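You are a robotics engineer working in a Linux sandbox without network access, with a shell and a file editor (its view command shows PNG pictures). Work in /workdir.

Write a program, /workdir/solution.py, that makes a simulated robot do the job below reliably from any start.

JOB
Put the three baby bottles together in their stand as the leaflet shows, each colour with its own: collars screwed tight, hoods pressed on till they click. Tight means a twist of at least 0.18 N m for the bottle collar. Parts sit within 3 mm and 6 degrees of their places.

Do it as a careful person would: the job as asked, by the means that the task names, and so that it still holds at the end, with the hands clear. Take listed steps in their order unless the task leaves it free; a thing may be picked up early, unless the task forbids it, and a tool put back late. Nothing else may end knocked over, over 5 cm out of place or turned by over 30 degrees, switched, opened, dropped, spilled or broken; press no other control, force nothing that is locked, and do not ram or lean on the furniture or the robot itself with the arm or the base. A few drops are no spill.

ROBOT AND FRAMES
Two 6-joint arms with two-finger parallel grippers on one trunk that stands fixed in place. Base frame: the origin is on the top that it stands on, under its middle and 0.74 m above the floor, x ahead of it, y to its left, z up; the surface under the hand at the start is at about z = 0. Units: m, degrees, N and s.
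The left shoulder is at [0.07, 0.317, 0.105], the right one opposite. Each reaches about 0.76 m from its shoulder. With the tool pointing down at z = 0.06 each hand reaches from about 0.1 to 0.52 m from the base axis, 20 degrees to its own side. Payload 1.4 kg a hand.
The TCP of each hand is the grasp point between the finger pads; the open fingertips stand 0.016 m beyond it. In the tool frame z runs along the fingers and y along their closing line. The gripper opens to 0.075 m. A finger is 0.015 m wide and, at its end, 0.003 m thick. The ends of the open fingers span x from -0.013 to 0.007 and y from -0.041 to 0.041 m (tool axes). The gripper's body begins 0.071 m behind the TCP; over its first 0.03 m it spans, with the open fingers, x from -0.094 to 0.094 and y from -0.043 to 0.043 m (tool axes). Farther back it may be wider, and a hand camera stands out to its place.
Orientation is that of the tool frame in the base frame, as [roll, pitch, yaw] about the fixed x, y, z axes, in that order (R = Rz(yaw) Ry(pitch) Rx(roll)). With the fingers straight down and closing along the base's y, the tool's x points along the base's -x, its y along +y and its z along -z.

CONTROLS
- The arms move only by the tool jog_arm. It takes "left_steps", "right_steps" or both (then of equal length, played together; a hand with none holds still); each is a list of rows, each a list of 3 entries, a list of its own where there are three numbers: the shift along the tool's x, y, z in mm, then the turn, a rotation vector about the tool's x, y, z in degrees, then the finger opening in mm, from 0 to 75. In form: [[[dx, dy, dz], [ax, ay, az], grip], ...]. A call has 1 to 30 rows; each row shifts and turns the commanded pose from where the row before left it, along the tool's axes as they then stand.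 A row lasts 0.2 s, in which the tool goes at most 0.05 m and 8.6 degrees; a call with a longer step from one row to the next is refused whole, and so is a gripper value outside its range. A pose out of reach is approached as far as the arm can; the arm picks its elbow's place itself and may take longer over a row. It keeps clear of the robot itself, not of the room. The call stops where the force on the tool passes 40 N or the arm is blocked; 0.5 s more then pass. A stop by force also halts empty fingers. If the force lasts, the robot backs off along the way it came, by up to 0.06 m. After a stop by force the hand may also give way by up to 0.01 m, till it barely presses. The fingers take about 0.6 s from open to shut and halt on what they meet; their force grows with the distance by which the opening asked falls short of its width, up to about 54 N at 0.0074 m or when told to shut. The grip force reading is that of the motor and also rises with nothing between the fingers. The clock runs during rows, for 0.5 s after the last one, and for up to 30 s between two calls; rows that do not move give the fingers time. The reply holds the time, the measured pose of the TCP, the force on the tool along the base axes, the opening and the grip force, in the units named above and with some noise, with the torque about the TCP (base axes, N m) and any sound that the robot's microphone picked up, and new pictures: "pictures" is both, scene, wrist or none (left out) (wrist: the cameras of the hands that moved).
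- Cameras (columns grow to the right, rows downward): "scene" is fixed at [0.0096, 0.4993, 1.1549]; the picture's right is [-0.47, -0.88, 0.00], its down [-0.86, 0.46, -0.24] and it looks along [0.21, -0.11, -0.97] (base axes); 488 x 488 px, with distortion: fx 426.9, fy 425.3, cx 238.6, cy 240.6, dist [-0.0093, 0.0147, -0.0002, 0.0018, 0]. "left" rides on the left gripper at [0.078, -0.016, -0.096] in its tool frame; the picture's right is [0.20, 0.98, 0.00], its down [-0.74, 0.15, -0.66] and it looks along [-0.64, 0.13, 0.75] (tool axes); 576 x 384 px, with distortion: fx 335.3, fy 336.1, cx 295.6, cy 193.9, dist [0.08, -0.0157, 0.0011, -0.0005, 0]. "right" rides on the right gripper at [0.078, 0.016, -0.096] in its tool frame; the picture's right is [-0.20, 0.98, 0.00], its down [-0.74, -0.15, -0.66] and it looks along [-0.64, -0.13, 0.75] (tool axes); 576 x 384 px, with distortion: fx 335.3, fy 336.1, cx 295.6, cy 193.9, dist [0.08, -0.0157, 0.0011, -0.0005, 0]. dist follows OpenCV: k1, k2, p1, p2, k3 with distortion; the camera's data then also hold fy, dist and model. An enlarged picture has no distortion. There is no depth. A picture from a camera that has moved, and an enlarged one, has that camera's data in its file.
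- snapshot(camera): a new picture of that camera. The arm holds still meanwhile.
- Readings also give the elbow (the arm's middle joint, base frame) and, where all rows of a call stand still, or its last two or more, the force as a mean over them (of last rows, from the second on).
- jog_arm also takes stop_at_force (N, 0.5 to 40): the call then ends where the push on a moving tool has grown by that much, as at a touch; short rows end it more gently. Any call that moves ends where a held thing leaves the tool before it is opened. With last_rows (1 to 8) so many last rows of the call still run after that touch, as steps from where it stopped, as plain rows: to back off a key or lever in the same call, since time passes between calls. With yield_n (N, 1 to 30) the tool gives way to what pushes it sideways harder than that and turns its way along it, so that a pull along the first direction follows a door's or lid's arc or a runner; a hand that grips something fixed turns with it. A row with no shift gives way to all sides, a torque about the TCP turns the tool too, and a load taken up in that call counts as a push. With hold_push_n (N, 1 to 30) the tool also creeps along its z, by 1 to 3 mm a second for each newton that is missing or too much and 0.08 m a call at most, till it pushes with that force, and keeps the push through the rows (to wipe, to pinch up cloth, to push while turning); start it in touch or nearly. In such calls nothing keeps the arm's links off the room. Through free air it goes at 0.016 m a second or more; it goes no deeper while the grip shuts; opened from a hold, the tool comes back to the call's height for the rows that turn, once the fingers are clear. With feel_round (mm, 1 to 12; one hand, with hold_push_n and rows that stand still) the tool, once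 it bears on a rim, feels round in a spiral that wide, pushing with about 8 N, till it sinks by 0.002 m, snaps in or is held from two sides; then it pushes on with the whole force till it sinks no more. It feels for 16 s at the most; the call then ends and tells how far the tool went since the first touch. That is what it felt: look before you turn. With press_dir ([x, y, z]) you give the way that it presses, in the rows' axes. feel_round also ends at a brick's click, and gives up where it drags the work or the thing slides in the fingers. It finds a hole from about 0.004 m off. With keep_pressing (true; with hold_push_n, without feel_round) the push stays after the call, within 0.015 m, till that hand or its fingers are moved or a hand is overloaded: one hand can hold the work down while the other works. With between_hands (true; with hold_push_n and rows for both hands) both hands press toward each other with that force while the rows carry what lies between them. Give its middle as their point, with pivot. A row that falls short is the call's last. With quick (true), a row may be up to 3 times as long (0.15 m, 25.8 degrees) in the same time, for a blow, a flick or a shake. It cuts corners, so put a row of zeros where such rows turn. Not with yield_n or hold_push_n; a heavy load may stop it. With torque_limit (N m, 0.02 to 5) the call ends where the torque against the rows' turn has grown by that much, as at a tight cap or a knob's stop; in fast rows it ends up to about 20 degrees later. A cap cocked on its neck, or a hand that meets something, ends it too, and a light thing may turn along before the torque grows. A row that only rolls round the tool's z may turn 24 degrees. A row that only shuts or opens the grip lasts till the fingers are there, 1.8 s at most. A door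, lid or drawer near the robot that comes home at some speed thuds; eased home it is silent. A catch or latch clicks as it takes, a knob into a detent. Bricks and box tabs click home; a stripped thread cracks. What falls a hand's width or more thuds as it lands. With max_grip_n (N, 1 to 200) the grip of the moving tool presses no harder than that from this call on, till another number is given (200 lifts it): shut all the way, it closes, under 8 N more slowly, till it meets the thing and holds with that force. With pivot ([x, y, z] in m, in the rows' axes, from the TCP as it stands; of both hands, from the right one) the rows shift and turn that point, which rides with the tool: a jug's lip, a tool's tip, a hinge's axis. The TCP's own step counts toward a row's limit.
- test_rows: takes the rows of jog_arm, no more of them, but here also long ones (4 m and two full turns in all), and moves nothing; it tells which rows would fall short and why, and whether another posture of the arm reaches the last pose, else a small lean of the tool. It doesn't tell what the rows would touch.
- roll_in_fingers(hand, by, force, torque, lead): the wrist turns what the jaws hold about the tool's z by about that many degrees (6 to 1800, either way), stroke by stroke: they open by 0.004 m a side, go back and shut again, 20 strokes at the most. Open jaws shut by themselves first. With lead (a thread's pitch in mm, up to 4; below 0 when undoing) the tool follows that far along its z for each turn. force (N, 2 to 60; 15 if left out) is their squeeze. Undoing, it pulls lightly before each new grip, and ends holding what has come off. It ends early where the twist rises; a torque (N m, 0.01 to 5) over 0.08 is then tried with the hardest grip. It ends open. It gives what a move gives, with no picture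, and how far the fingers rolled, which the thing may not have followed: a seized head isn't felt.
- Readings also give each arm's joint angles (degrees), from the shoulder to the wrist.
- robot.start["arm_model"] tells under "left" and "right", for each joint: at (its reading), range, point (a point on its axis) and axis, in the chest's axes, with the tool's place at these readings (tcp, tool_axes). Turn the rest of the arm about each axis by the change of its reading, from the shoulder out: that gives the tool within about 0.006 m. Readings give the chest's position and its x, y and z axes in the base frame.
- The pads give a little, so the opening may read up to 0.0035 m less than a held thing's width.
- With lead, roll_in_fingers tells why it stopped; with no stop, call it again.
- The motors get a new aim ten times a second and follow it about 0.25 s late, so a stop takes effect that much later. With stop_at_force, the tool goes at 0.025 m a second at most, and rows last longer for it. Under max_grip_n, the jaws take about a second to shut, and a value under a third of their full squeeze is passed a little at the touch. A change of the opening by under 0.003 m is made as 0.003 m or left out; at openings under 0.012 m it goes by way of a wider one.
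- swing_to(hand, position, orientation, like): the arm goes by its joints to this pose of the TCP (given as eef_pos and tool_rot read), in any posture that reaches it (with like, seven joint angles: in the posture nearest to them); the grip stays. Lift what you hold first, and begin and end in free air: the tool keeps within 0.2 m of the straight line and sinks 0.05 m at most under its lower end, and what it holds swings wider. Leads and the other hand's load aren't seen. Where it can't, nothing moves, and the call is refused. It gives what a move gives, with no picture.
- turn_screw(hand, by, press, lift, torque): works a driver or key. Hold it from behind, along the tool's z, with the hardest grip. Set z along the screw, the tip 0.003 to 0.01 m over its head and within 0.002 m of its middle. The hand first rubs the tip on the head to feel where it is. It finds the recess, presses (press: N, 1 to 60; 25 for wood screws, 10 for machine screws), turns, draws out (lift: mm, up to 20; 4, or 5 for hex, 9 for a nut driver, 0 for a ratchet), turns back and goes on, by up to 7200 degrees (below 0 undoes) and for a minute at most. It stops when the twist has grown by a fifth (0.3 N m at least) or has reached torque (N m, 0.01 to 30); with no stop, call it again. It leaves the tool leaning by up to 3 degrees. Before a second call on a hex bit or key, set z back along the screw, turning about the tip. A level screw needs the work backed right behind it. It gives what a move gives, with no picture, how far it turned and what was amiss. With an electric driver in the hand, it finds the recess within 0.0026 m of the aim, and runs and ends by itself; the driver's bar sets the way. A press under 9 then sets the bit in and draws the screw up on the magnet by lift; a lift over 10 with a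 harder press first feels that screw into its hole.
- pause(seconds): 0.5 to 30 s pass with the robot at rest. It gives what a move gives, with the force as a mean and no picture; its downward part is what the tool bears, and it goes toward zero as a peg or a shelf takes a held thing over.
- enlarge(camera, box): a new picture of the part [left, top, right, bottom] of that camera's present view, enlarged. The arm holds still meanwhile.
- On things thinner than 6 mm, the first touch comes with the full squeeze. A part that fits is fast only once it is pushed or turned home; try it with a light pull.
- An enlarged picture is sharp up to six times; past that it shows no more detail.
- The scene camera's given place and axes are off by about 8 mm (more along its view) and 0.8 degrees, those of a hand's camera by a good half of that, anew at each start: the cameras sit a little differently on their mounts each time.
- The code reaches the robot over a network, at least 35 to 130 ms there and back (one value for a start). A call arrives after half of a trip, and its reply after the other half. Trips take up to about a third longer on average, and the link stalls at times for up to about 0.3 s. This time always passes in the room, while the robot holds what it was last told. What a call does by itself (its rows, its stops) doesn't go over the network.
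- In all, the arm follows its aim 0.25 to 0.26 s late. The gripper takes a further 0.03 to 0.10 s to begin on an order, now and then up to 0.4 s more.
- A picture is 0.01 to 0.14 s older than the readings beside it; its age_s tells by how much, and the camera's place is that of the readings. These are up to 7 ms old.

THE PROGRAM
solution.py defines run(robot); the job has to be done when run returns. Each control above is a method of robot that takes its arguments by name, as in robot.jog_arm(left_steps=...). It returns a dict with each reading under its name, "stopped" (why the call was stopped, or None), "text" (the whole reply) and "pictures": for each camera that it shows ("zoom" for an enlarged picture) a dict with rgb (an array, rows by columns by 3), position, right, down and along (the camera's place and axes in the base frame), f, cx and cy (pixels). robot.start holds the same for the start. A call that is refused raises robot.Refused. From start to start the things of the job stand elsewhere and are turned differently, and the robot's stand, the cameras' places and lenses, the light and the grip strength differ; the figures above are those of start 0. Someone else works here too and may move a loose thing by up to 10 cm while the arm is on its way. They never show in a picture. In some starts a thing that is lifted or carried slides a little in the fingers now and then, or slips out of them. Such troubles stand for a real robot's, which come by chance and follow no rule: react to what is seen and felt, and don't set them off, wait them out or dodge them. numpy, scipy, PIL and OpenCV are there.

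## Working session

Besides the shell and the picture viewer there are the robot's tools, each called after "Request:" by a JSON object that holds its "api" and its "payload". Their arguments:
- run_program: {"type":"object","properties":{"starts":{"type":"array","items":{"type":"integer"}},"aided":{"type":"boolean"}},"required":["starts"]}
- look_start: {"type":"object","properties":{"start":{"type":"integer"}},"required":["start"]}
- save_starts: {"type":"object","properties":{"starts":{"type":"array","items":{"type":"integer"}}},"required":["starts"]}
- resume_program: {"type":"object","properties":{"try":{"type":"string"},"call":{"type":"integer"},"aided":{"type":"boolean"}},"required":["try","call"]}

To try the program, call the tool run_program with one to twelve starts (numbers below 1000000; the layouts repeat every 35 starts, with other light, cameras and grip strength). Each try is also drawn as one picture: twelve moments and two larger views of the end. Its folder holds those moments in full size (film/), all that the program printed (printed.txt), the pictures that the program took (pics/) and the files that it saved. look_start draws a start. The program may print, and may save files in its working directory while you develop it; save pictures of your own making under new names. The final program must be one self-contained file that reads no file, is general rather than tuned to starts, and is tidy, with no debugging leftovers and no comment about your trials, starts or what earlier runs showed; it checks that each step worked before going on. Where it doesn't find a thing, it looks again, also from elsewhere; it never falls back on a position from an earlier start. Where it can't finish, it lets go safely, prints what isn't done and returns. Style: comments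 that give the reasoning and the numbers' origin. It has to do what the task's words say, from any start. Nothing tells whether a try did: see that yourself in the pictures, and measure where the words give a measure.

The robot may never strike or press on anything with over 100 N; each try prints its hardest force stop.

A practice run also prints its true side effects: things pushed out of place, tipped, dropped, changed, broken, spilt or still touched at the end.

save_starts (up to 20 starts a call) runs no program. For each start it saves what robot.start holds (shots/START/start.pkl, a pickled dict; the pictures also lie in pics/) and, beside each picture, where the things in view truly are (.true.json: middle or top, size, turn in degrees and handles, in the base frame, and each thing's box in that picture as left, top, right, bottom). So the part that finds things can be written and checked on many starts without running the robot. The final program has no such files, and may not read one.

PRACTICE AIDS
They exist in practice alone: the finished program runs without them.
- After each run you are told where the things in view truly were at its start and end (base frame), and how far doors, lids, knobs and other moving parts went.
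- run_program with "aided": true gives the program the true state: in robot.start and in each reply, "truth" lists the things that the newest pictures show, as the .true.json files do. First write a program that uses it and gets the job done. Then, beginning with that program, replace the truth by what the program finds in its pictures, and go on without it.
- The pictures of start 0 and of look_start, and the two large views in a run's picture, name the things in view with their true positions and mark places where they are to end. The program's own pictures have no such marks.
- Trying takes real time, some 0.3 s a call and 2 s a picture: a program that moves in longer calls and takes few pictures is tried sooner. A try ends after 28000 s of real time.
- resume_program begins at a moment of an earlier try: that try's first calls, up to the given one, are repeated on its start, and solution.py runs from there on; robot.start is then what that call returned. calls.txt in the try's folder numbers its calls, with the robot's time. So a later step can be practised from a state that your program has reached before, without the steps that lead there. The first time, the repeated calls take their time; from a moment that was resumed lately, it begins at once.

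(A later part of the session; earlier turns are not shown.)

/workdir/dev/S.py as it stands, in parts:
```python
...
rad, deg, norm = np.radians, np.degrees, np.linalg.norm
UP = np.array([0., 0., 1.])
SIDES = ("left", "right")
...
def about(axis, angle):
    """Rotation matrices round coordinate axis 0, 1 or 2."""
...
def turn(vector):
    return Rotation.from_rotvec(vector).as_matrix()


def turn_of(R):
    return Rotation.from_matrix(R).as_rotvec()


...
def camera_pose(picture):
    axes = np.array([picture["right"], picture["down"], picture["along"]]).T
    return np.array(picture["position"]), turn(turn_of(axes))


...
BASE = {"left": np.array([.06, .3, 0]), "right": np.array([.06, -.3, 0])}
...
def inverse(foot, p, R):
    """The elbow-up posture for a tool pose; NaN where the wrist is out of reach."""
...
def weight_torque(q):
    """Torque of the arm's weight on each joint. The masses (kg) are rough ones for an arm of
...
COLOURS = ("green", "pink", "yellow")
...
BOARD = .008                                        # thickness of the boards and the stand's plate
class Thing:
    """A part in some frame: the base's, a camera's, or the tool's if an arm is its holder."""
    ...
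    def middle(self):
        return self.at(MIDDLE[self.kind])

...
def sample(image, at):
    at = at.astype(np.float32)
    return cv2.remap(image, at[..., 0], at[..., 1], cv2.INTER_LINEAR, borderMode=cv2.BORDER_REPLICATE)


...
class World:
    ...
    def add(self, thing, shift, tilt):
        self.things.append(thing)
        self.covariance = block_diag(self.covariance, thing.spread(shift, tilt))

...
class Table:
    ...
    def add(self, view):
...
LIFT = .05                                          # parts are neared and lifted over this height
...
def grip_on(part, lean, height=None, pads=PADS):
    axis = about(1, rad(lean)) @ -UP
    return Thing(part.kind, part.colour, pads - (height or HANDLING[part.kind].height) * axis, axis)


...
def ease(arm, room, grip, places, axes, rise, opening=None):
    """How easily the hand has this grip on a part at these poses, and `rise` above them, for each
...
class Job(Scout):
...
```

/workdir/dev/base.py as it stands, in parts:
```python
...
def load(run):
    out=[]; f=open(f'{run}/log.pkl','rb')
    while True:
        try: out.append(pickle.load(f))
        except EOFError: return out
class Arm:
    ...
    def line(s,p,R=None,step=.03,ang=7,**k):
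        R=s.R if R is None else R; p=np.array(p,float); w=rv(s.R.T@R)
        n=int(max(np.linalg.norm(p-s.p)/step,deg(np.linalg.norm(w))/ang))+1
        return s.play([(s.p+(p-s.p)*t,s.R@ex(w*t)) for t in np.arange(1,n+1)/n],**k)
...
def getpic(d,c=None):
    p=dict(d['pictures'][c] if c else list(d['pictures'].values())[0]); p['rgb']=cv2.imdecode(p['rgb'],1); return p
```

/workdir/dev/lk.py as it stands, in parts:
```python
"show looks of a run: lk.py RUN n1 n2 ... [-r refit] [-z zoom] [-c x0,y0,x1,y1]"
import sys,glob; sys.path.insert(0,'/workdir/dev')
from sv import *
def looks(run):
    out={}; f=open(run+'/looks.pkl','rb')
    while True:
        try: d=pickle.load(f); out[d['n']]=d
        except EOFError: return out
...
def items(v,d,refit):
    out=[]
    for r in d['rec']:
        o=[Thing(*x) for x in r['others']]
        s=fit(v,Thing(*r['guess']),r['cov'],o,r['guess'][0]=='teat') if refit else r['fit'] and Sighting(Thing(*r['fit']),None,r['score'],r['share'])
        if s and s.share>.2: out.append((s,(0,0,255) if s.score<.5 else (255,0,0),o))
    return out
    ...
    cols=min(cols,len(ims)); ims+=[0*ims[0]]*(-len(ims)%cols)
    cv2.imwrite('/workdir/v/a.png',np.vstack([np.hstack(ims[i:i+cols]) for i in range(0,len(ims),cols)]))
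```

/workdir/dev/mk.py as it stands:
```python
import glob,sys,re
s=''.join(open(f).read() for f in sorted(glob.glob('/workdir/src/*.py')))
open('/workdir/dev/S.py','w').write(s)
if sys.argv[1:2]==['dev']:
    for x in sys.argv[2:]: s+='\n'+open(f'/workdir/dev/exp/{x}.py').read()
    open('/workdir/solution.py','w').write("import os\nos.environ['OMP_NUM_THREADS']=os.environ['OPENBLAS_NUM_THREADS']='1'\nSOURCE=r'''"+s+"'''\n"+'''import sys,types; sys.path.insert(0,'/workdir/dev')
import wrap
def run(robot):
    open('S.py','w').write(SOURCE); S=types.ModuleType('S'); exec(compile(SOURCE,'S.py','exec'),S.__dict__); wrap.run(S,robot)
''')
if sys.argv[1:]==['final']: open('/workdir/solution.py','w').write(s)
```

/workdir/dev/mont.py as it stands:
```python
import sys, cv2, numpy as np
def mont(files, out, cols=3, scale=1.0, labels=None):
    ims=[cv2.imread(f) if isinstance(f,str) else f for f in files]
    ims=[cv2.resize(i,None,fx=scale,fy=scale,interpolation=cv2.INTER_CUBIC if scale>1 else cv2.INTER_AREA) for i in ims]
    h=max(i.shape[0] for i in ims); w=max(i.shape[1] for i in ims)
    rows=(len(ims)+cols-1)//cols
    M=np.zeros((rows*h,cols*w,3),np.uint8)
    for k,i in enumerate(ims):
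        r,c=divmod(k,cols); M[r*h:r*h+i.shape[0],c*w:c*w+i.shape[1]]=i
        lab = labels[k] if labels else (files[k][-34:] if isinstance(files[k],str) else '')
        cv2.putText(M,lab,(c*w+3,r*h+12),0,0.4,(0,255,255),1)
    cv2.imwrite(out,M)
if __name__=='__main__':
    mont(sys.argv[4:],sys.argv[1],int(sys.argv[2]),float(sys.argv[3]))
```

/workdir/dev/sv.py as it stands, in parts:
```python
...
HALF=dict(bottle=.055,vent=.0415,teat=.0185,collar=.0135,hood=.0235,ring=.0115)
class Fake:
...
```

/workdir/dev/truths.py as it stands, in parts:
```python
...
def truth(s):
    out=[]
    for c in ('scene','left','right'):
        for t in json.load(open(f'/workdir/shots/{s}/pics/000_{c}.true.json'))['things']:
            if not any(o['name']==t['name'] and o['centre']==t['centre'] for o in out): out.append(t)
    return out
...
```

```bash
cd /workdir; cat dev/base.py dev/sv.py; cat > /tmp/sq.py <<'E'
import sys; sys.path.insert(0,'/workdir/dev')
from lk import *
L=load('/workdir/runs/021_start5')
ims=[]
for side,ns in (('right',(126,129,132,135,141,143,147)),('left',(157,160,163,172,174,178,178))):
    for n in ns:
        try: p=getpic(L[n][3],side)
        except Exception as e: print(n,e); continue
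        im=p['rgb'][150:340,190:400]; im=cv2.resize(im,None,fx=1.3,fy=1.3,interpolation=cv2.INTER_CUBIC)[...,::-1].copy(); cv2.putText(im,str(n),(4,16),0,.6,(255,255,255),2); ims.append(im)
cv2.imwrite('/workdir/v/a.png',np.vstack([np.hstack(ims[:7]),np.hstack(ims[7:])]))
E
python3 /tmp/sq.py
```

```text
import numpy as np, pickle, time, cv2
from scipy.spatial.transform import Rotation as Rot
rad=np.radians; deg=np.degrees
L1,L2,BEND,D4,R0,Z0=.264,.25226,rad(13.76),.074,.02,.105
TCP=np.array([.044,0,.1663])
BASE={'left':np.array([.06,.3,0]),'right':np.array([.06,-.3,0])}
LO={'right':rad([-148,-88,2,-88,-88,-118]),'left':rad([-173,-88,2,-88,-88,-118])}
HI={'right':rad([173,118,175,88,88,118]),'left':rad([148,118,175,88,88,118])}
def canon(side,j):
    q=np.array([j[0],j[1],j[3],j[4],j[5]-90,j[6]],float)
    if side=='left': q*= [-1,1,1,1,-1,-1]
    return rad(q)
def rx(a): c,s=np.cos(a),np.sin(a); return np.array([[1,0,0],[0,c,-s],[0,s,c]])
def ry(a): c,s=np.cos(a),np.sin(a); return np.array([[c,0,s],[0,1,0],[-s,0,c]])
def rz(a): c,s=np.cos(a),np.sin(a); return np.array([[c,-s,0],[s,c,0],[0,0,1]])
def fk(side,q):
    a=q[1];b=q[1]+q[2]-BEND;th=q[1]+q[2]+q[3]
    r=R0+L1*np.sin(a)+L2*np.sin(b)+D4*np.sin(th); z=Z0+L1*np.cos(a)+L2*np.cos(b)+D4*np.cos(th)
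    R=rz(q[0])@ry(th)@rx(q[4])@rz(q[5])
    return BASE[side]+[r*np.cos(q[0]),r*np.sin(q[0]),z]+R@TCP,R
def ik(side,p,R):
    W=p-R@TCP-BASE[side]; f=np.arctan2(W[1],W[0]); M=rz(-f)@R
    q5=-np.arcsin(np.clip(M[1,2],-1,1)); th=np.arctan2(M[0,2],M[2,2])%(2*np.pi); q6=np.arctan2(M[1,0],M[1,1])
    r=np.hypot(W[0],W[1])-R0-D4*np.sin(th); z=W[2]-Z0-D4*np.cos(th)
    c=(r*r+z*z-L1*L1-L2*L2)/(2*L1*L2)
    if abs(c)>1: return None
    e=np.arccos(c); q2=np.arctan2(r,z)-np.arctan2(L2*np.sin(e),L1+L2*c)
    q=np.array([f,q2,e+BEND,th-q2-e-BEND,q5,q6])
    if (q<LO[side]).any() or (q>HI[side]).any(): return None
    return q
def tool(az,tilt,roll=0):
    "tool leaning outward along azimuth az by tilt from straight down (deg)"
    return rz(rad(az))@ry(np.pi-rad(tilt))@rz(rad(roll))
def rv(R): return Rot.from_matrix(R).as_rotvec()
def ex(v): return Rot.from_rotvec(v).as_matrix()
class Log:
    def __init__(s,robot): s.robot=robot; s.start=robot.start; s.Refused=robot.Refused; s.n=0; s.f=open('log.pkl','wb'); s.put('start',{},robot.start); s.last=dict(robot.start)
    def put(s,name,k,r):
        d={a:b for a,b in r.items() if a!='pictures'}
        d['pictures']={c:{a:(b if a!='rgb' else cv2.imencode('.png',b)[1]) for a,b in p.items()} for c,p in (r.get('pictures') or {}).items()}
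        pickle.dump((s.n,name,k,d),s.f); s.f.flush()
    def __getattr__(s,name):
        def f(**k):
            s.n+=1; r=getattr(s.robot,name)(**k); s.put(name,k,r); s.last.update(r); return r
        return f
def load(run):
    out=[]; f=open(f'{run}/log.pkl','rb')
    while True:
        try: out.append(pickle.load(f))
        except EOFError: return out
class Arm:
    def __init__(s,robot,side): s.r=robot; s.side=side; s.grip=75; s.sync()
    def pose(s): return np.array(s.r.last[s.side+'_eef_pos']),Rot.from_euler('xyz',s.r.last[s.side+'_tool_rot'],degrees=True).as_matrix()
    def q(s): return canon(s.side,s.r.last[s.side+'_joint angles'])
    def sync(s): s.p,s.R=s.pose()
    def play(s,poses,still=0,**k):
        rows=[]
        for p,R in poses:
            rows.append([(1000*s.R.T@(p-s.p)).tolist(),deg(rv(s.R.T@R)).tolist(),s.grip]); s.p,s.R=p,R
        rows+=[[[0,0,0],[0,0,0],s.grip]]*still
        for i in range(0,len(rows),30):
            r=s.r.jog_arm(**{s.side+'_steps':rows[i:i+30]},**k)
            if r['stopped']: print('STOP',r['stopped']); s.sync(); break
        return r
    def line(s,p,R=None,step=.03,ang=7,**k):
        R=s.R if R is None else R; p=np.array(p,float); w=rv(s.R.T@R)
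        n=int(max(np.linalg.norm(p-s.p)/step,deg(np.linalg.norm(w))/ang))+1
        return s.play([(s.p+(p-s.p)*t,s.R@ex(w*t)) for t in np.arange(1,n+1)/n],**k)
    def joints(s,q,**k):
        q0=ik(s.side,s.p,s.R)
        if q0 is None: q0=s.q()
        n=1
        while True:
            P=[fk(s.side,q0+(q-q0)*t) for t in np.arange(n+1)/n]
            if all(np.linalg.norm(a[0]-b[0])<.04 and deg(np.linalg.norm(rv(a[1].T@b[1])))<7.5 for a,b in zip(P,P[1:])): break
            n+=1
        return s.play(P[1:],**k)
    def err(s):
        p,R=s.pose(); return (1000*(p-s.p)).round(1),deg(rv(R@s.R.T)).round(2)
CAM={'left':(np.array([.078,-.016,-.096]),np.array([[0.203, 0.979, 0.0], [-0.738, 0.153, -0.657], [-0.644, 0.133, 0.754]]).T),
     'right':(np.array([.078,.016,-.096]),np.array([[-0.203, 0.979, 0.0], [-0.738, -0.153, -0.657], [-0.644, -0.133, 0.754]]).T)}
def proj(pic,X):
    v=(np.atleast_2d(X)-pic['position'])@np.array([pic['right'],pic['down'],pic['along']]).T
    x=v[:,:2]/v[:,2:]
    if 'dist' in pic:
        r2=(x*x).sum(1,keepdims=True); x=x*(1+pic['dist'][0]*r2+pic['dist'][1]*r2*r2)
    return x*pic['f']+[pic['cx'],pic['cy']]

def getpic(d,c=None):
    p=dict(d['pictures'][c] if c else list(d['pictures'].values())[0]); p['rgb']=cv2.imdecode(p['rgb'],1); return p
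"offline survey harness"
import sys,os,glob,time,pickle; sys.path.insert(0,'/workdir/dev')
os.environ['OMP_NUM_THREADS']=os.environ['OPENBLAS_NUM_THREADS']='1'
import S
from S import *
from base import load,getpic
from mont import mont
cv2.setNumThreads(1)
np.set_printoptions(precision=2,suppress=True,linewidth=200)
HALF=dict(bottle=.055,vent=.0415,teat=.0185,collar=.0135,hood=.0235,ring=.0115)
class Fake:
    def __init__(s,start): s.start=start
    def jog_arm(s,**k): return s.next
    def snapshot(s,camera): return {'pictures':{camera:s.pic}}
def views_of(run):
    L=load(run); rob=Fake(L[0][3]); arms={k:Arm(rob,k) for k in SIDES}; V={k:[] for k in SIDES}; P={k:[] for k in SIDES}; T={}
    for n,name,k,d in L:
        for t in d.get('truth',[]): T[(t['name'],tuple(t['centre']))]=t
        if name=='jog_arm':
            s='left' if 'left_steps' in k else 'right'; a=arms[s]; b=a.motors; a.read(d); a.slack=np.clip(a.slack-(a.motors-b)/rad(.2)*(abs(a.motors-b)>rad(1)),-1,1)
        if name=='snapshot' and k['camera']!='scene':
            a=arms[k['camera']]; rob.pic=getpic(d); p=a.snapshot(); V[a.side].append(View(a,p)); V[a.side][-1].n=n; P[a.side].append(p)
    for k in SIDES: arms[k].wood=wood_tint(V[k])
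    return arms,V,truths(T.values())
def truths(T):
    out=[]
    for t in T:
        k=t['name'].split()[-1]; c=np.array(t['centre'])
        if k=='stand': out+=[('ring',c+.09*j*about(2,rad(t['yaw']))[:,0]+[0,0,.0035],0) for j in(-1,0,1)]
        elif k in HALF: out.append((k,c-[0,0,.0005*(k in('hood','collar','teat'))],t['tilt']))
    return out
def match(T,t):
    c=t.at(HALF[t.kind]); o=[x for x in T if x[0]==t.kind]
    x=min(o,key=lambda x:norm(x[1]-c)); return c-x[1],deg(np.arccos(t.axis[2]))-x[2]
def draw(view,items,z=2):
    im=cv2.resize(view.rgb[...,::-1],None,fx=z,fy=z,interpolation=cv2.INTER_CUBIC)
    for s,col,*oth in items:
        e=edges_of(view,s.thing,oth[0] if oth else [])
        for u,k in zip(e.pixels,e.sorts): cv2.circle(im,tuple(np.round((u+.5)*z-.5).astype(int).tolist()),1 if z>1 and k==0 else 0,col,-1)
        u=view.pixel(s.thing.middle())*z; cv2.putText(im,f'{s.thing.kind[0]}{s.score:.2f}/{s.share:.1f}',(int(u[0])-30,int(u[1])-25*z),0,.5,col,1)
    return im
ALL=[(c,k) for c in KINDS for k in KINDS[c]]
```

View /workdir/v/a.png

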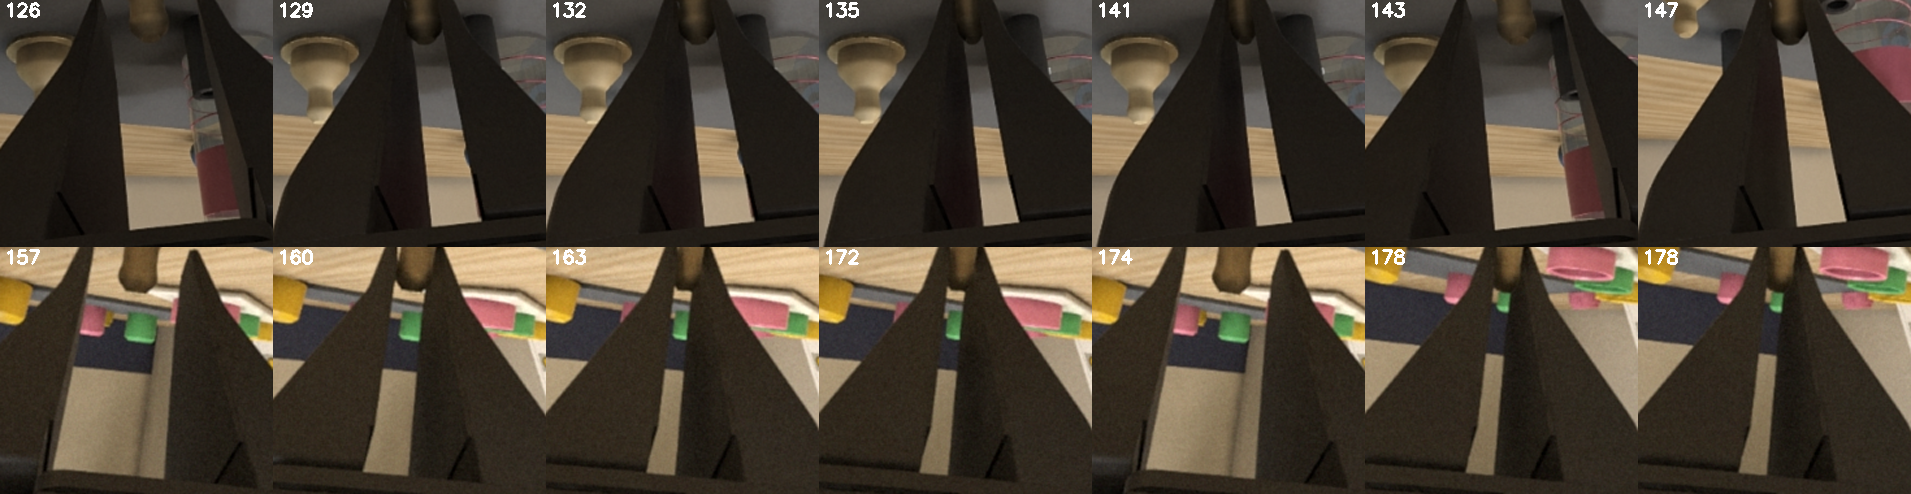

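```bash
cd /workdir; sed -i 's/\[150:340,190:400\]/[30:200,200:400]/' /tmp/sq.py; python3 /tmp/sq.py
```

```text
(no output)
```

View /workdir/v/a.png

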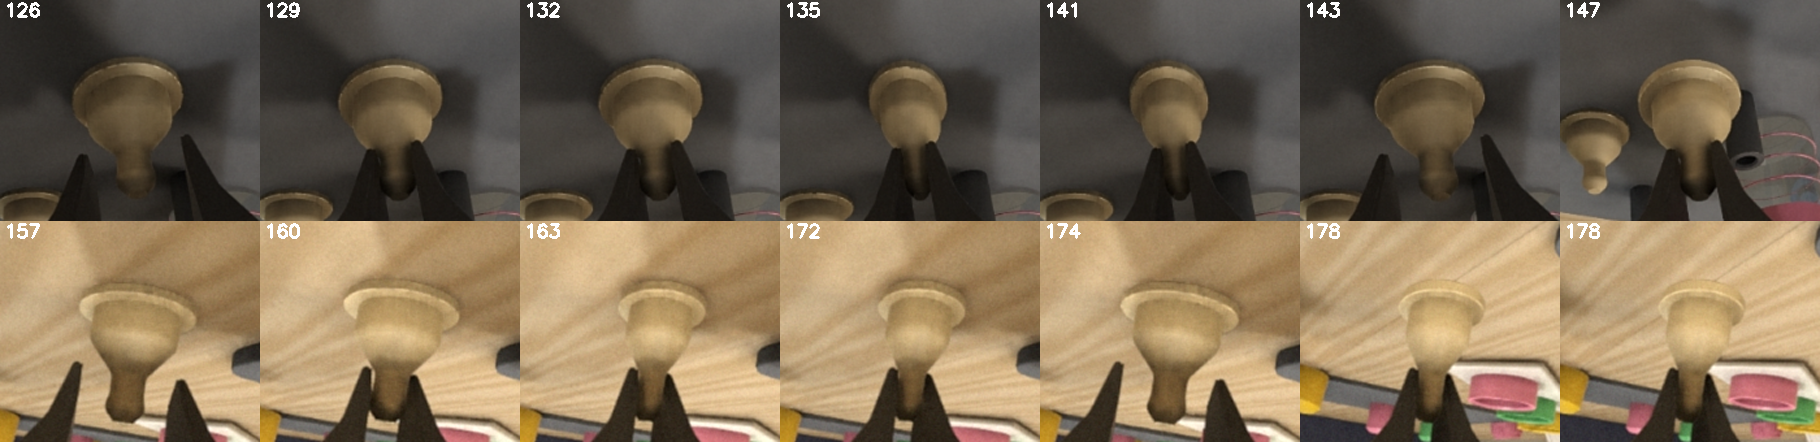

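```bash
cd /workdir; ls shots | tr '\n' ' '; ls shots/2 shots/2/pics; python3 -c "
import json
d=json.load(open('shots/2/pics/000_scene.true.json'))
for t in (d if isinstance(d,list) else d['things'])[:30]: print({k:v for k,v in t.items() if k!='box'})
" | cut -c1-220; cat dev/truths.py
```

```text
0 1 10 11 12 13 14 15 16 17 18 19 2 20 21 22 23 24 25 26 27 28 29 3 30 31 32 33 34 4 5 6 7 8 9 shots/2:
pics
start.pkl

shots/2/pics:
000_left.json
000_left.png
000_left.true.json
000_right.json
000_right.png
000_right.true.json
000_scene.json
000_scene.png
000_scene.true.json
{'name': 'bottle stand', 'centre': [0.374, 0.225, 0.016], 'size': [0.27, 0.09, 0.031], 'yaw': -72.0, 'tilt': 0, 'foot_top_z': [0.0, 0.031]}
{'name': 'baby bottle', 'centre': [0.31, 0.734, 0.026], 'size': [0.052, 0.052, 0.11], 'yaw': 2.0, 'tilt': 90, 'foot_top_z': [-0.011, 0.062]}
{'name': 'bottle vent', 'centre': [0.114, 0.434, 0.012], 'size': [0.037, 0.037, 0.083], 'yaw': 172.0, 'tilt': 78, 'foot_top_z': [-0.022, 0.047]}
{'name': 'bottle teat', 'centre': [0.187, 0.473, 0.027], 'size': [0.037, 0.037, 0.037], 'yaw': -59.0, 'tilt': 0, 'foot_top_z': [0.008, 0.045]}
{'name': 'baby bottle', 'centre': [0.565, 0.492, 0.026], 'size': [0.052, 0.052, 0.11], 'yaw': 93.0, 'tilt': 90, 'foot_top_z': [-0.005, 0.056]}
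{'name': 'bottle vent', 'centre': [0.397, 0.605, 0.02], 'size': [0.037, 0.037, 0.083], 'yaw': -7.0, 'tilt': 78, 'foot_top_z': [-0.014, 0.055]}
{'name': 'bottle teat', 'centre': [0.369, 0.449, 0.027], 'size': [0.037, 0.037, 0.037], 'yaw': 28.0, 'tilt': 0, 'foot_top_z': [0.008, 0.045]}
{'name': 'baby bottle', 'centre': [0.076, 0.549, 0.026], 'size': [0.052, 0.052, 0.11], 'yaw': -82.0, 'tilt': 90, 'foot_top_z': [-0.008, 0.061]}
{'name': 'bottle vent', 'centre': [0.291, 0.452, 0.02], 'size': [0.037, 0.037, 0.083], 'yaw': 163.0, 'tilt': 78, 'foot_top_z': [-0.014, 0.055]}
{'name': 'bottle teat', 'centre': [0.461, 0.417, 0.027], 'size': [0.037, 0.037, 0.037], 'yaw': -118.0, 'tilt': 0, 'foot_top_z': [0.008, 0.045]}
{'name': 'bottle collar', 'centre': [0.462, -0.045, 0.022], 'size': [0.052, 0.052, 0.027], 'yaw': -46.0, 'tilt': 0, 'foot_top_z': [0.008, 0.035]}
{'name': 'teat hood', 'centre': [0.322, -0.051, 0.032], 'size': [0.052, 0.052, 0.047], 'yaw': -173.0, 'tilt': 0, 'foot_top_z': [0.008, 0.055]}
{'name': 'teat hood', 'centre': [0.329, 0.018, 0.032], 'size': [0.052, 0.052, 0.047], 'yaw': 86.0, 'tilt': 0, 'foot_top_z': [0.008, 0.055]}
{'name': 'bottle collar', 'centre': [0.312, -0.23, 0.019], 'size': [0.052, 0.052, 0.027], 'yaw': -67.0, 'tilt': 12, 'foot_top_z': [-0.002, 0.039]}
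{'name': 'teat hood', 'centre': [0.179, -0.166, 0.032], 'size': [0.052, 0.052, 0.047], 'yaw': 163.0, 'tilt': 0, 'foot_top_z': [0.008, 0.055]}
{'name': 'drying board', 'centre': [0.325, -0.095, 0.004], 'size': [0.24, 0.32, 0.008], 'yaw': -90.0, 'tilt': 0, 'foot_top_z': [0.0, 0.008]}
import json, glob, pickle, numpy as np
def truth(s):
    out=[]
    for c in ('scene','left','right'):
        for t in json.load(open(f'/workdir/shots/{s}/pics/000_{c}.true.json'))['things']:
            if not any(o['name']==t['name'] and o['centre']==t['centre'] for o in out): out.append(t)
    return out
if __name__=='__main__':
  for s in range(35):
    T=truth(s); st=pickle.load(open(f'shots/{s}/start.pkl','rb'))
    print('==',s,len(T),'L',st['left_eef_pos'],st['left_tool_rot'],'R',st['right_eef_pos'],'cam',st['pictures']['scene']['position'],st['pictures']['scene']['f'],st['pictures']['scene']['rgb'].shape, st['pictures']['left']['f'],st['pictures']['left']['rgb'].shape, st['chest position'])
    for n in ('bottle stand','baby bottle','bottle vent','bottle teat','bottle collar','teat hood'):
        print('   ',n.split()[-1],' '.join(f"({t['centre'][0]:.2f},{t['centre'][1]:.2f},{t['centre'][2]:.3f} y{t['yaw']:.0f} t{t['tilt']})" for t in T if t['name']==n), set(tuple(t['size']) for t in T if t['name']==n) if s<3 else '')
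```

```bash
cd /workdir; cat > /tmp/fr.py <<'E'
import sys; sys.path.insert(0,'/workdir/dev')
from sv import *
def plays(run):
    f=open(run+'/plays.pkl','rb'); o=[]
    while True:
        try: o.append(pickle.load(f))
        except EOFError: return o
for run in ['runs/019_start3','runs/021_start5','runs/020_start5']:
  if not os.path.exists(run+'/plays.pkl'): continue
  P=plays(run)
  for side in SIDES:
    X=[];Y=[];M=[]
    for p in P:
        if p['side']!=side: continue
        if not p['ok']: break
        if len(p['aims'])==0 or p['by'] not in('follow','slide'): continue
        way=np.array([p['aim0'],*p['aims']]); s=np.zeros(6); ok=np.zeros(6,bool)
        for j in range(6):
            far=np.nonzero(abs(way[:,j]-way[-1,j])>rad(2))[0]
            if len(far):
                d=np.diff(way[far[-1]:,j]); s[j]=np.sign(d.sum()); ok[j]=(d*s[j]>-1e-4).all()
        X.append((s,weight_torque(p['m1']))); Y.append(deg(p['aims'][-1]-p['m1'])); M.append(ok&(p['rest']>=1))
    X=np.array(X);Y=np.array(Y);M=np.array(M)
    if len(X)<10: continue
    print(run,side,len(X))
    for j in range(6):
        m=M[:,j]; A=np.c_[X[m,0,j],X[m,1,j],np.ones(m.sum())]; c=np.linalg.lstsq(A,Y[m,j],rcond=None)[0]; r=Y[m,j]-A@c
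        print('  J',j+1,m.sum(),'h,g,b',c.round(3),'rms',r.std().round(3),'diff rms',(np.diff(r).std()/1.414).round(3),'tq sd',X[m,1,j].std().round(2))
E
python3 /tmp/fr.py
```

```text
runs/019_start3 left 60
  J 1 46 h,g,b [0.15 0.   0.06] rms 0.463 diff rms 0.345 tq sd 0.0
  J 2 51 h,g,b [ 0.27 -0.04 -0.02] rms 0.425 diff rms 0.332 tq sd 3.42
  J 3 56 h,g,b [ 0.21  0.66 -3.11] rms 0.869 diff rms 0.821 tq sd 0.24
  J 4 50 h,g,b [ 0.56 -1.01 -0.32] rms 0.694 diff rms 0.596 tq sd 0.22
  J 5 45 h,g,b [0.47 0.38 0.11] rms 0.616 diff rms 0.551 tq sd 0.17
  J 6 44 h,g,b [ 0.62 -7.32 -0.04] rms 0.538 diff rms 0.589 tq sd 0.01
runs/019_start3 right 13
  J 1 12 h,g,b [-0.01  0.    0.13] rms 0.119 diff rms 0.123 tq sd 0.0
  J 2 11 h,g,b [ 0.14 -0.01  0.38] rms 0.26 diff rms 0.295 tq sd 3.37
  J 3 13 h,g,b [ 0.05  0.15 -1.13] rms 0.372 diff rms 0.404 tq sd 0.26
  J 4 13 h,g,b [ 0.4 -0.5  0.3] rms 0.289 diff rms 0.352 tq sd 0.23
  J 5 10 h,g,b [ 0.3  -1.48  0.19] rms 0.266 diff rms 0.28 tq sd 0.16
  J 6 11 h,g,b [ 0.5   3.17 -0.01] rms 0.306 diff rms 0.291 tq sd 0.01
runs/021_start5 left 14
  J 1 9 h,g,b [-0.15  0.    0.01] rms 0.15 diff rms 0.14 tq sd 0.0
  J 2 14 h,g,b [ 0.24 -0.06  0.48] rms 0.196 diff rms 0.242 tq sd 1.93
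  J 3 14 h,g,b [ 0.   -0.15  0.63] rms 0.256 diff rms 0.341 tq sd 0.3
  J 4 12 h,g,b [ 0.4  -0.25  0.12] rms 0.27 diff rms 0.328 tq sd 0.33
  J 5 7 h,g,b [ 0.42 -0.68 -0.03] rms 0.117 diff rms 0.138 tq sd 0.15
  J 6 7 h,g,b [ 0.52  4.24 -0.06] rms 0.267 diff rms 0.312 tq sd 0.01
runs/021_start5 right 60
  J 1 52 h,g,b [-0.14  0.    0.03] rms 0.402 diff rms 0.35 tq sd 0.0
  J 2 57 h,g,b [ 0.14 -0.01  0.21] rms 0.287 diff rms 0.269 tq sd 3.23
  J 3 53 h,g,b [ 0.11  0.45 -2.6 ] rms 0.448 diff rms 0.404 tq sd 0.23
  J 4 54 h,g,b [0.45 0.01 0.03] rms 0.363 diff rms 0.346 tq sd 0.21
  J 5 51 h,g,b [ 0.4  -0.87  0.02] rms 0.266 diff rms 0.236 tq sd 0.18
  J 6 52 h,g,b [ 0.38  3.83 -0.01] rms 0.396 diff rms 0.425 tq sd 0.01
```

```bash
cd /workdir; cat > /tmp/fr2.py <<'E'
import sys; sys.path.insert(0,'/workdir/dev')
from sv import *
def pose(d,s): return np.array(d[s+'_eef_pos']),Rotation.from_euler('xyz',rad(d[s+'_tool_rot'])).as_matrix()
for run in sys.argv[1:]:
  L=load(run)
  for side in SIDES:
    p0,R0=pose(L[0][3],side); p,R=p0.copy(),R0.copy(); rec=[]; way=[inverse(BASE[side],p,R)]
    for n,name,k,d in L[1:]:
        if name!='jog_arm' or side+'_steps' not in k: continue
        if d['stopped'] or 'out of reach' in d['text']: break
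        for sh,an,g in k[side+'_steps']:
            p=p+R@np.array(sh)/1000; R=R@turn(rad(an)); way.append(inverse(BASE[side],p,R))
        W=np.array(way); s=np.zeros(6); ok=np.zeros(6,bool)
        for j in range(6):
            far=np.nonzero(abs(W[:,j]-W[-1,j])>rad(2))[0]
            if len(far):
                dd=np.diff(W[far[-1]:,j]); s[j]=np.sign(dd.sum()); ok[j]=(dd*s[j]>-1e-3).all()
        m=inverse(BASE[side],*pose(d,side))
        if not np.any(k[side+'_steps'][-1][0]): rec.append((p,R,m,s,ok))
    if len(rec)<12: continue
    P,RR,M,Sg,OK=map(np.array,zip(*rec)); T=weight_torque(M)
    def res(x):
        D=turn(rad(x[3:6])); a=inverse(BASE[side],p0+x[:3]/1000+(P-p0)@D.T,D@RR)
        return np.nan_to_num((deg(a-M)-x[6:12]*Sg-x[12:18]*T)*OK)
    b=least_squares(lambda x:np.r_[res(x).ravel(),.1*x[12:]],np.zeros(18)); x=b.x
    print(run,side,len(rec),'D',x[:6],'nominal',deg(turn_of(about(1,np.pi)@R0.T)),'\n   h',x[6:12],'g',x[12:].round(3),'rms',np.sqrt((res(x)**2).sum(0)/OK.sum(0)))
E
python3 /tmp/fr2.py runs/019_start{1,2,3,5} runs/021_start5
```

```text
runs/019_start1 left 92 D [-1.12 -1.22  0.92 -0.24  0.16  0.06] nominal [ 0.4  0.4 -0.4] 
   h [ 0.08  0.09 -0.29  0.31  0.26  0.48] g [-0.   -0.01  0.01 -0.14 -1.1  -0.33] rms [0.18 0.3  0.69 0.41 0.18 0.27]
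runs/019_start1 right 168 D [ 0.27 -0.61 -0.94  0.01  0.09  0.06] nominal [-0.3  0.4  0.6] 
   h [0.07 0.12 0.16 0.56 0.45 0.53] g [ 0.    0.02 -0.02  0.18 -0.14 -1.9 ] rms [0.15 0.23 0.3  0.45 0.23 0.25]
runs/019_start2 left 52 D [-0.11  0.93 -1.2   0.16 -0.05 -0.06] nominal [ 0.4  0.4 -0.5] 
   h [0.05 0.23 0.17 0.43 0.4  0.48] g [-0.    0.    0.02 -0.38 -0.44 -1.89] rms [0.17 0.24 0.4  0.34 0.23 0.26]
runs/019_start2 right 49 D [-0.04 -1.48 -0.05 -0.1   0.06 -0.04] nominal [-0.5  0.5  0.5] 
   h [0.19 0.23 0.12 0.56 0.61 0.49] g [-0.    0.01 -0.03  0.42  0.02 -1.11] rms [0.17 0.24 0.31 0.5  0.2  0.2 ]
runs/019_start3 left 73 D [-0.09  0.4  -0.28  0.1  -0.01  0.05] nominal [ 0.4  0.6 -0.5] 
   h [0.08 0.17 0.1  0.53 0.36 0.57] g [-0.   -0.01  0.06 -0.68 -0.48 -1.6 ] rms [0.23 0.26 0.46 0.37 0.21 0.2 ]
runs/019_start3 right 13 D [-0.1   0.04 -0.2   0.08  0.02 -0.05] nominal [-0.4 -0.5  0.6] 
   h [-0.01  0.03  0.1   0.45  0.33  0.53] g [-0.    0.03 -0.05 -0.04 -1.02 -0.72] rms [0.11 0.26 0.37 0.29 0.24 0.28]
runs/019_start5 left 68 D [ 3.41  2.82  4.94  0.29 -0.79  0.2 ] nominal [ 0.4  0.4 -0.6] 
   h [0.07 0.25 0.1  0.32 0.29 0.44] g [-0.   -0.01 -0.08  0.44 -0.82 -0.18] rms [0.3  0.33 0.54 0.62 0.26 0.42]
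runs/019_start5 right 95 D [-0.37 -0.8  -2.69 -0.05  0.05  0.15] nominal [-0.2 -0.6  0.5] 
   h [0.04 0.08 0.02 0.43 0.38 0.36] g [ 0.   -0.01  0.14 -1.21 -0.67 -0.31] rms [0.29 0.35 0.51 0.41 0.19 0.36]
runs/021_start5 left 28 D [-1.34 -0.52 -0.25 -0.09  0.08 -0.07] nominal [ 0.4  0.4 -0.6] 
   h [0.02 0.09 0.04 0.34 0.38 0.52] g [ 0.   -0.   -0.01  0.16 -0.9  -0.26] rms [0.14 0.2  0.2  0.24 0.13 0.12]
runs/021_start5 right 77 D [-0.74 -0.18 -0.2  -0.07 -0.13 -0.08] nominal [-0.2 -0.6  0.5] 
   h [-0.03  0.13  0.07  0.41  0.38  0.38] g [ 0.   -0.01  0.02 -0.31 -0.51  1.99] rms [0.29 0.29 0.37 0.32 0.22 0.36]
```

```bash
cd /workdir; cat > /tmp/c.py <<'E'
import sys; sys.path.insert(0,'/workdir/dev')
from lk import *
from truths import truth
for s in (2,5):
    K=looks(f'/workdir/runs/019_start{s}'); n=min(k for k,d in K.items() if 'survey' not in d['where']); T=truth(s)
    for (kind,col,pl,ax,_),h,se,cr in K[n]['things']:
        if ax[2]<.98:
            c=pl+HALF[kind]*ax; o=min(T,key=lambda t:norm(t['centre']-c))
            print(kind,c,'az',deg(np.arctan2(ax[1],ax[0])).round(),'tilt',deg(np.arccos(ax[2])).round(),o['name'],o['yaw'],o['tilt'],norm(o['centre']-c).round(3))
for s in range(35):
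    o=[]
    for t in truth(s):
        if t['name'] in('baby bottle','bottle vent') and t['tilt']>45:
            c=np.array(t['centre']); b=min(BASE.values(),key=lambda b:norm(c-b)); r=norm((c-b)[:2])
            if r>.5: o.append(f"{t['name'].split()[-1][0]}({c[0]:.2f},{c[1]:.2f}) r{r:.2f} y{(t['yaw']-deg(np.arctan2(*(c-b)[1::-1]))+90)%180-90:.0f}")
    if o: print(s,*o)
E
python3 /tmp/c.py
```

```text
collar [ 0.18 -0.04  0.04] az -160.0 tilt 12.0 teat hood 163.0 0 0.125
vent [0.2  0.13 0.01] az 111.0 tilt 78.0 bottle vent -157.0 78 0.008
0 b(0.57,0.60) r0.59 y51 v(0.45,0.71) r0.56 y73
2 b(0.31,0.73) r0.50 y-58 b(0.56,0.49) r0.54 y72
3 v(0.56,0.59) r0.58 y8 v(0.45,0.78) r0.62 y-18
4 b(0.62,0.56) r0.62 y73 b(0.35,0.79) r0.57 y-52 b(0.25,0.79) r0.52 y-76
7 b(0.45,0.74) r0.58 y-49 v(0.53,0.53) r0.52 y37
12 b(0.34,0.79) r0.56 y-54 b(0.62,0.71) r0.69 y60 v(0.42,0.71) r0.54 y-66
13 b(0.28,0.79) r0.53 y-68
17 b(0.62,0.48) r0.59 y80
19 b(0.62,0.51) r0.60 y74
21 v(0.34,0.71) r0.50 y-1
23 v(0.49,0.62) r0.54 y-89
24 v(0.49,0.67) r0.56 y-26
31 b(0.58,0.34) r0.52 y89
32 b(0.61,0.70) r0.68 y54 v(0.51,0.58) r0.53 y-6
33 v(0.56,0.13) r0.52 y-37
```

```bash
cd /workdir; cat > /tmp/c.py <<'E'
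import sys,json; sys.path.insert(0,'/workdir/dev')
from lk import *
from truths import truth
ims=[]
for s in (0,2,4,12,17,32):
    p=pickle.load(open(f'shots/{s}/start.pkl','rb'))['pictures']['scene']; c,R=camera_pose(p)
    X,Y=np.meshgrid(np.arange(.8,-.02,-.002),np.arange(.95,.15,-.002),indexing='ij'); v=(np.stack([X,Y,0*X+.026],-1)-c)@R
    im=sample(p['rgb'],v[...,:2]/v[...,2:]*p['f']+[p['cx'],p['cy']])[...,::-1].copy()
    px=lambda x:(int((.95-x[1])/.002),int((.8-x[0])/.002))
    for t in truth(s):
        if t['name']=='baby bottle' and t['tilt']>45:
            a=about(2,rad(t['yaw']-90))[:,0]*.07; cv2.arrowedLine(im,px(t['centre']-a),px(t['centre']+a),(0,0,255),1)
    cv2.putText(im,str(s),(4,16),0,.6,(255,0,0),2); ims.append(im)
cv2.imwrite('v/a.png',np.vstack([np.hstack(ims[:3]),np.hstack(ims[3:])]))
E
python3 /tmp/c.py
```

```text
(no output)
```

View /workdir/v/a.png

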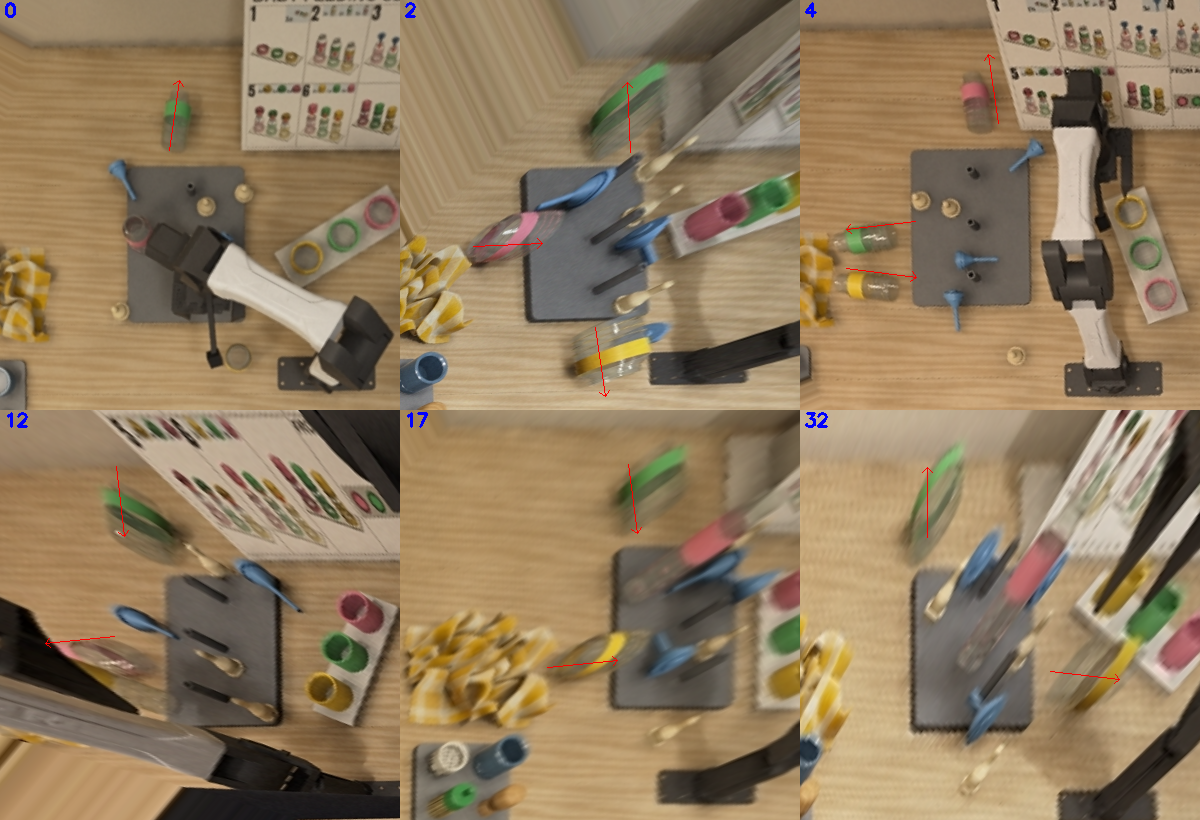

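```bash
cd /workdir; cat > dev/plan.py <<'E'
"offline planning on the true layouts"
import sys; sys.path.insert(0,'/workdir/dev')
from sv import *
from truths import truth
def job_of(s):
    st=pickle.load(open(f'/workdir/shots/{s}/start.pkl','rb')); lo=S.lookouts; S.lookouts=lambda a:None; j=Job(Fake(st)); S.lookouts=lo; T=truth(s); n=Counter(); boards=[]
    for t in T:
        k=t['name'].split()[-1]; c=np.array(t['centre'])
        if k=='stand':
            for i,col in zip((-1,0,1),COLOURS):
                r=Thing('ring',col,np.r_[(c+.09*i*about(2,rad(t['yaw']))[:,0])[:2],BOARD],UP); r.seated=True; j.world.add(r,.001,.01); j.stacks[col]=[r]
            mid=c[1]
        elif k in HALF:
            ax=about(2,rad(t['yaw']-90))@about(1,rad(t['tilt']))@UP; x=Thing(k,COLOURS[n[k]%3],c-HALF[k]*ax,ax); n[k]+=1; j.world.add(x,.001,.01); x.credit=2
        elif k=='board': boards.append(c)
    j.wall,j.leaflet,j.floor=min(mid-.75,-.6),(.456 if s==13 else .566,mid-LEAFLET,mid+LEAFLET),BOARD
    j.pegs=[np.array([.33+i*.105,mid+.33]) for i in(-1,0,1)]
    c=j.table.cells; wood=~((abs(c[...,0]-.325)<.16)&(abs(abs(c[...,1]-mid)-.32)<.12))&(norm(c-[j.stacks['pink'][0].place[:2]],axis=-1)>.1)&(abs(c[...,1]-mid)<.52)&(c[...,0]>.1)
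    j.table.counts[0]=5; j.table.sums[0]=5*wood; j.pegs=[]
    return j
LEAFLET=getattr(S,'LEAFLET',.225)
if __name__=='__main__':
  for s in map(int,sys.argv[1:]) if sys.argv[1:] else range(35):
    j=job_of(s); out=[]
    for t in j.world.things:
        if t.kind in('bottle','vent') and t.axis[2]<.5:
            best=(0,)
            for arm in j.arms:
                room=j.room(arm,[t])
                for lean in range(-135,140,5):
                    sc=ease(arm,room,grip_on(t,lean,.045 if t.kind=='bottle' and abs(lean)>95 else None),t.place[None],t.axis[None],LIFT)[0].max()
                    best=max(best,(sc,lean))
            if best[0]<.6: out.append(f'{t.kind}{t.middle()[:2]} az{deg(np.arctan2(t.axis[1],t.axis[0])):.0f} leaf{t.middle()[1]-j.leaflet[2]+LEAFLET:.2f} {np.array(best)}')
    if out: print(s,*out)
E
python3 dev/mk.py; python3 dev/plan.py; python3 -c "
import sys; sys.path.insert(0,'dev')
from truths import truth
from collections import Counter
print(Counter(t['name'] for s in range(35) for t in truth(s)))
for s in (0,4,13,2): print([(t['name'],t['centre'],t['size'],t['yaw']) for t in truth(s) if t['name'].split()[-1] not in('bottle','vent','teat','collar','hood')])"
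```

```text
3 vent[0.55 0.6 ] az128 leaf0.29 [  0.26 -85.  ] vent[0.43 0.8 ] az123 leaf0.49 [   0.57 -100.  ]
12 bottle[0.6  0.71] az-174 leaf0.41 [ 0.09 25.  ]
14 vent[0.5  0.21] az-59 leaf0.44 [   0.34 -100.  ]
15 vent[0.33 0.49] az-101 leaf0.37 [ 0.12 50.  ] vent[0.28 0.48] az-50 leaf0.37 [  0.34 -55.  ]
21 vent[0.15 0.61] az-21 leaf0.40 [  0.42 -70.  ] vent[0.33 0.72] az144 leaf0.51 [ 0.02 90.  ]
23 vent[0.47 0.61] az-142 leaf0.45 [ 0.08 20.  ]
27 vent[0.22 0.07] az0 leaf0.21 [ 0.46 85.  ]
30 vent[0.43 0.52] az72 leaf0.36 [  0.39 110.  ]
32 bottle[0.63 0.7 ] az0 leaf0.44 [  0. 130.]
Counter({'baby bottle': 103, 'teat hood': 102, 'bottle collar': 101, 'bottle vent': 99, 'bottle teat': 98, 'bottle stand': 35, 'drying board': 20, 'yellow towel': 1, 'leaflet': 1})
[('bottle stand', [0.337, 0.267, 0.016], [0.27, 0.09, 0.031], 121.0)]
[('bottle stand', [0.312, 0.228, 0.016], [0.27, 0.09, 0.031], 19.0)]
[('bottle stand', [0.262, 0.272, 0.016], [0.27, 0.09, 0.031], 158.0), ('leaflet', [0.557, 0.262, 0.133], [0.42, 0.193, 0.265], -92.0), ('drying board', [0.258, -0.046, 0.004], [0.24, 0.32, 0.008], -98.0), ('drying board', [0.275, 0.592, 0.022], [0.24, 0.32, 0.044], -92.0)]
[('bottle stand', [0.374, 0.225, 0.016], [0.27, 0.09, 0.031], -72.0), ('drying board', [0.325, -0.095, 0.004], [0.24, 0.32, 0.008], -90.0)]
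```

```bash
cd /workdir; cat > /tmp/c.py <<'E'
import sys,json; sys.path.insert(0,'/workdir/dev')
from lk import *
from truths import truth
ims=[]
for s in range(35):
    p=pickle.load(open(f'shots/{s}/start.pkl','rb'))['pictures']['scene']; c,R=camera_pose(p)
    mid=[t for t in truth(s) if 'stand' in t['name']][0]['centre'][1]
    H,Y=np.meshgrid(np.arange(.2,-.12,-.003),mid+np.arange(.39,-.39,-.003),indexing='ij'); foot=.46 if s==13 else .57
    v=(np.stack([foot+np.where(H>0,.5*H,H),Y,.87*np.maximum(H,0)],-1)-c)@R
    u=v[...,:2]/v[...,2:]*p['f']+[p['cx'],p['cy']]
    im=sample(p['rgb'],u)[...,::-1].copy(); im[(u<0).any(-1)|(u>p['rgb'].shape[1::-1]).any(-1)]=0
    for y in(60,200): cv2.line(im,(y,40),(y,80),(0,0,255),1)
    cv2.line(im,(60,66),(200,66),(0,0,255),1)
    cv2.putText(im,str(s),(4,16),0,.6,(255,0,0),2); ims.append(im)
cv2.imwrite('v/a.png',np.vstack([np.hstack(ims[i:i+5]) for i in range(0,35,5)]))
E
python3 /tmp/c.py
```

```text
(no output)
```

View /workdir/v/a.png

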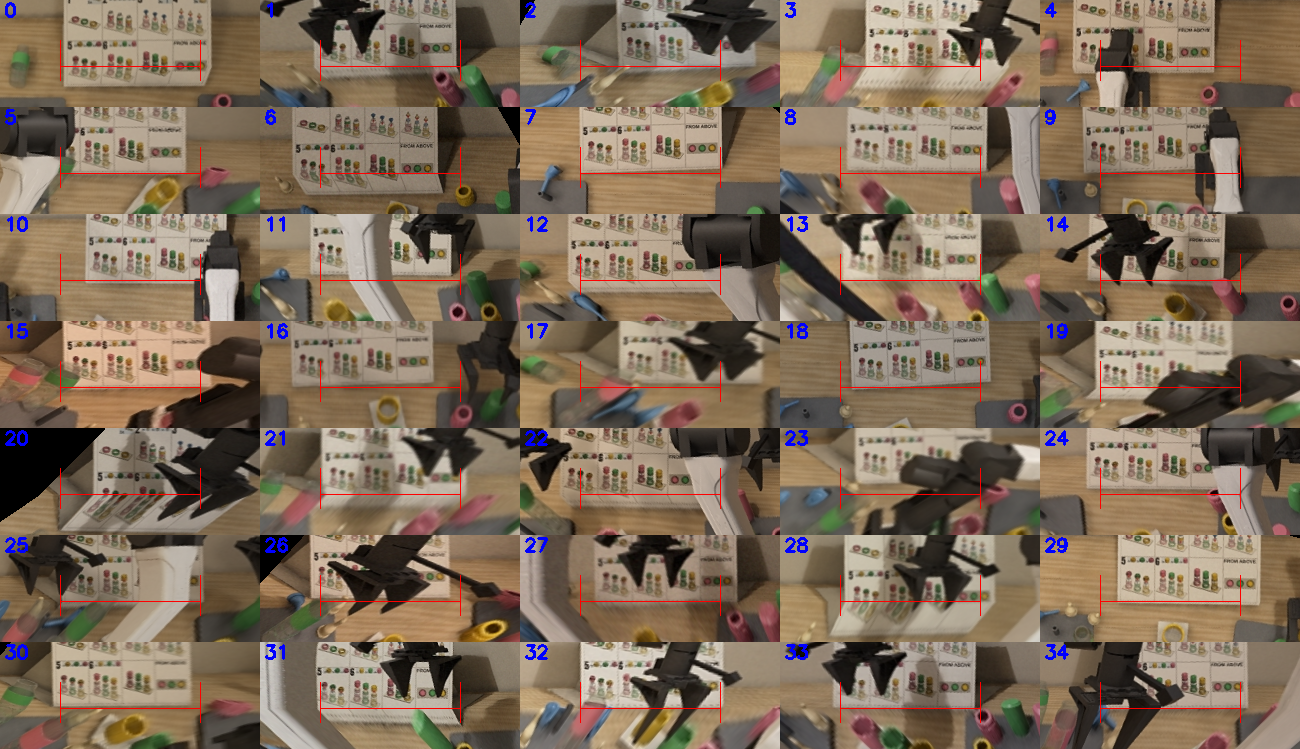

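```bash
cd /workdir; cat > /tmp/c.py <<'E'
import sys,re; sys.path.insert(0,'/workdir/dev')
from sv import *
C=Counter()
for run in glob.glob('runs/01[5-9]_start*')+glob.glob('runs/02*_start*'):
    if not os.path.exists(run+'/log.pkl'): continue
    for n,name,k,d in load(run)[1:]:
        if name!='jog_arm': continue
        t=re.sub(r'-?[\d.]+','#',d['text'].split('time_s')[0].strip())
        C[(t[:330],re.sub(r'-?[\d.]+','#',str(d['stopped']))[:60])]+=1
for k,v in C.most_common(14): print(v,k)
E
python3 /tmp/c.py
```

```text
3242 ('', 'None')
18 ('', 'stopped in row # (right hand): the force on the tool passed ')
6 ('', 'stopped in row # (right hand): the force on the tool changed')
6 ('', 'stopped in row # (left hand): the force on the tool changed ')
4 ('', 'stopped in row # (left hand): the torque grew by the amount ')
2 ('', 'stopped in row # (right hand): the torque grew by the amount')
1 ('', 'stopped in row # (left hand): the held thing left the tool; ')
1 ('', 'stopped in row # (left hand): the force on the tool passed i')
```

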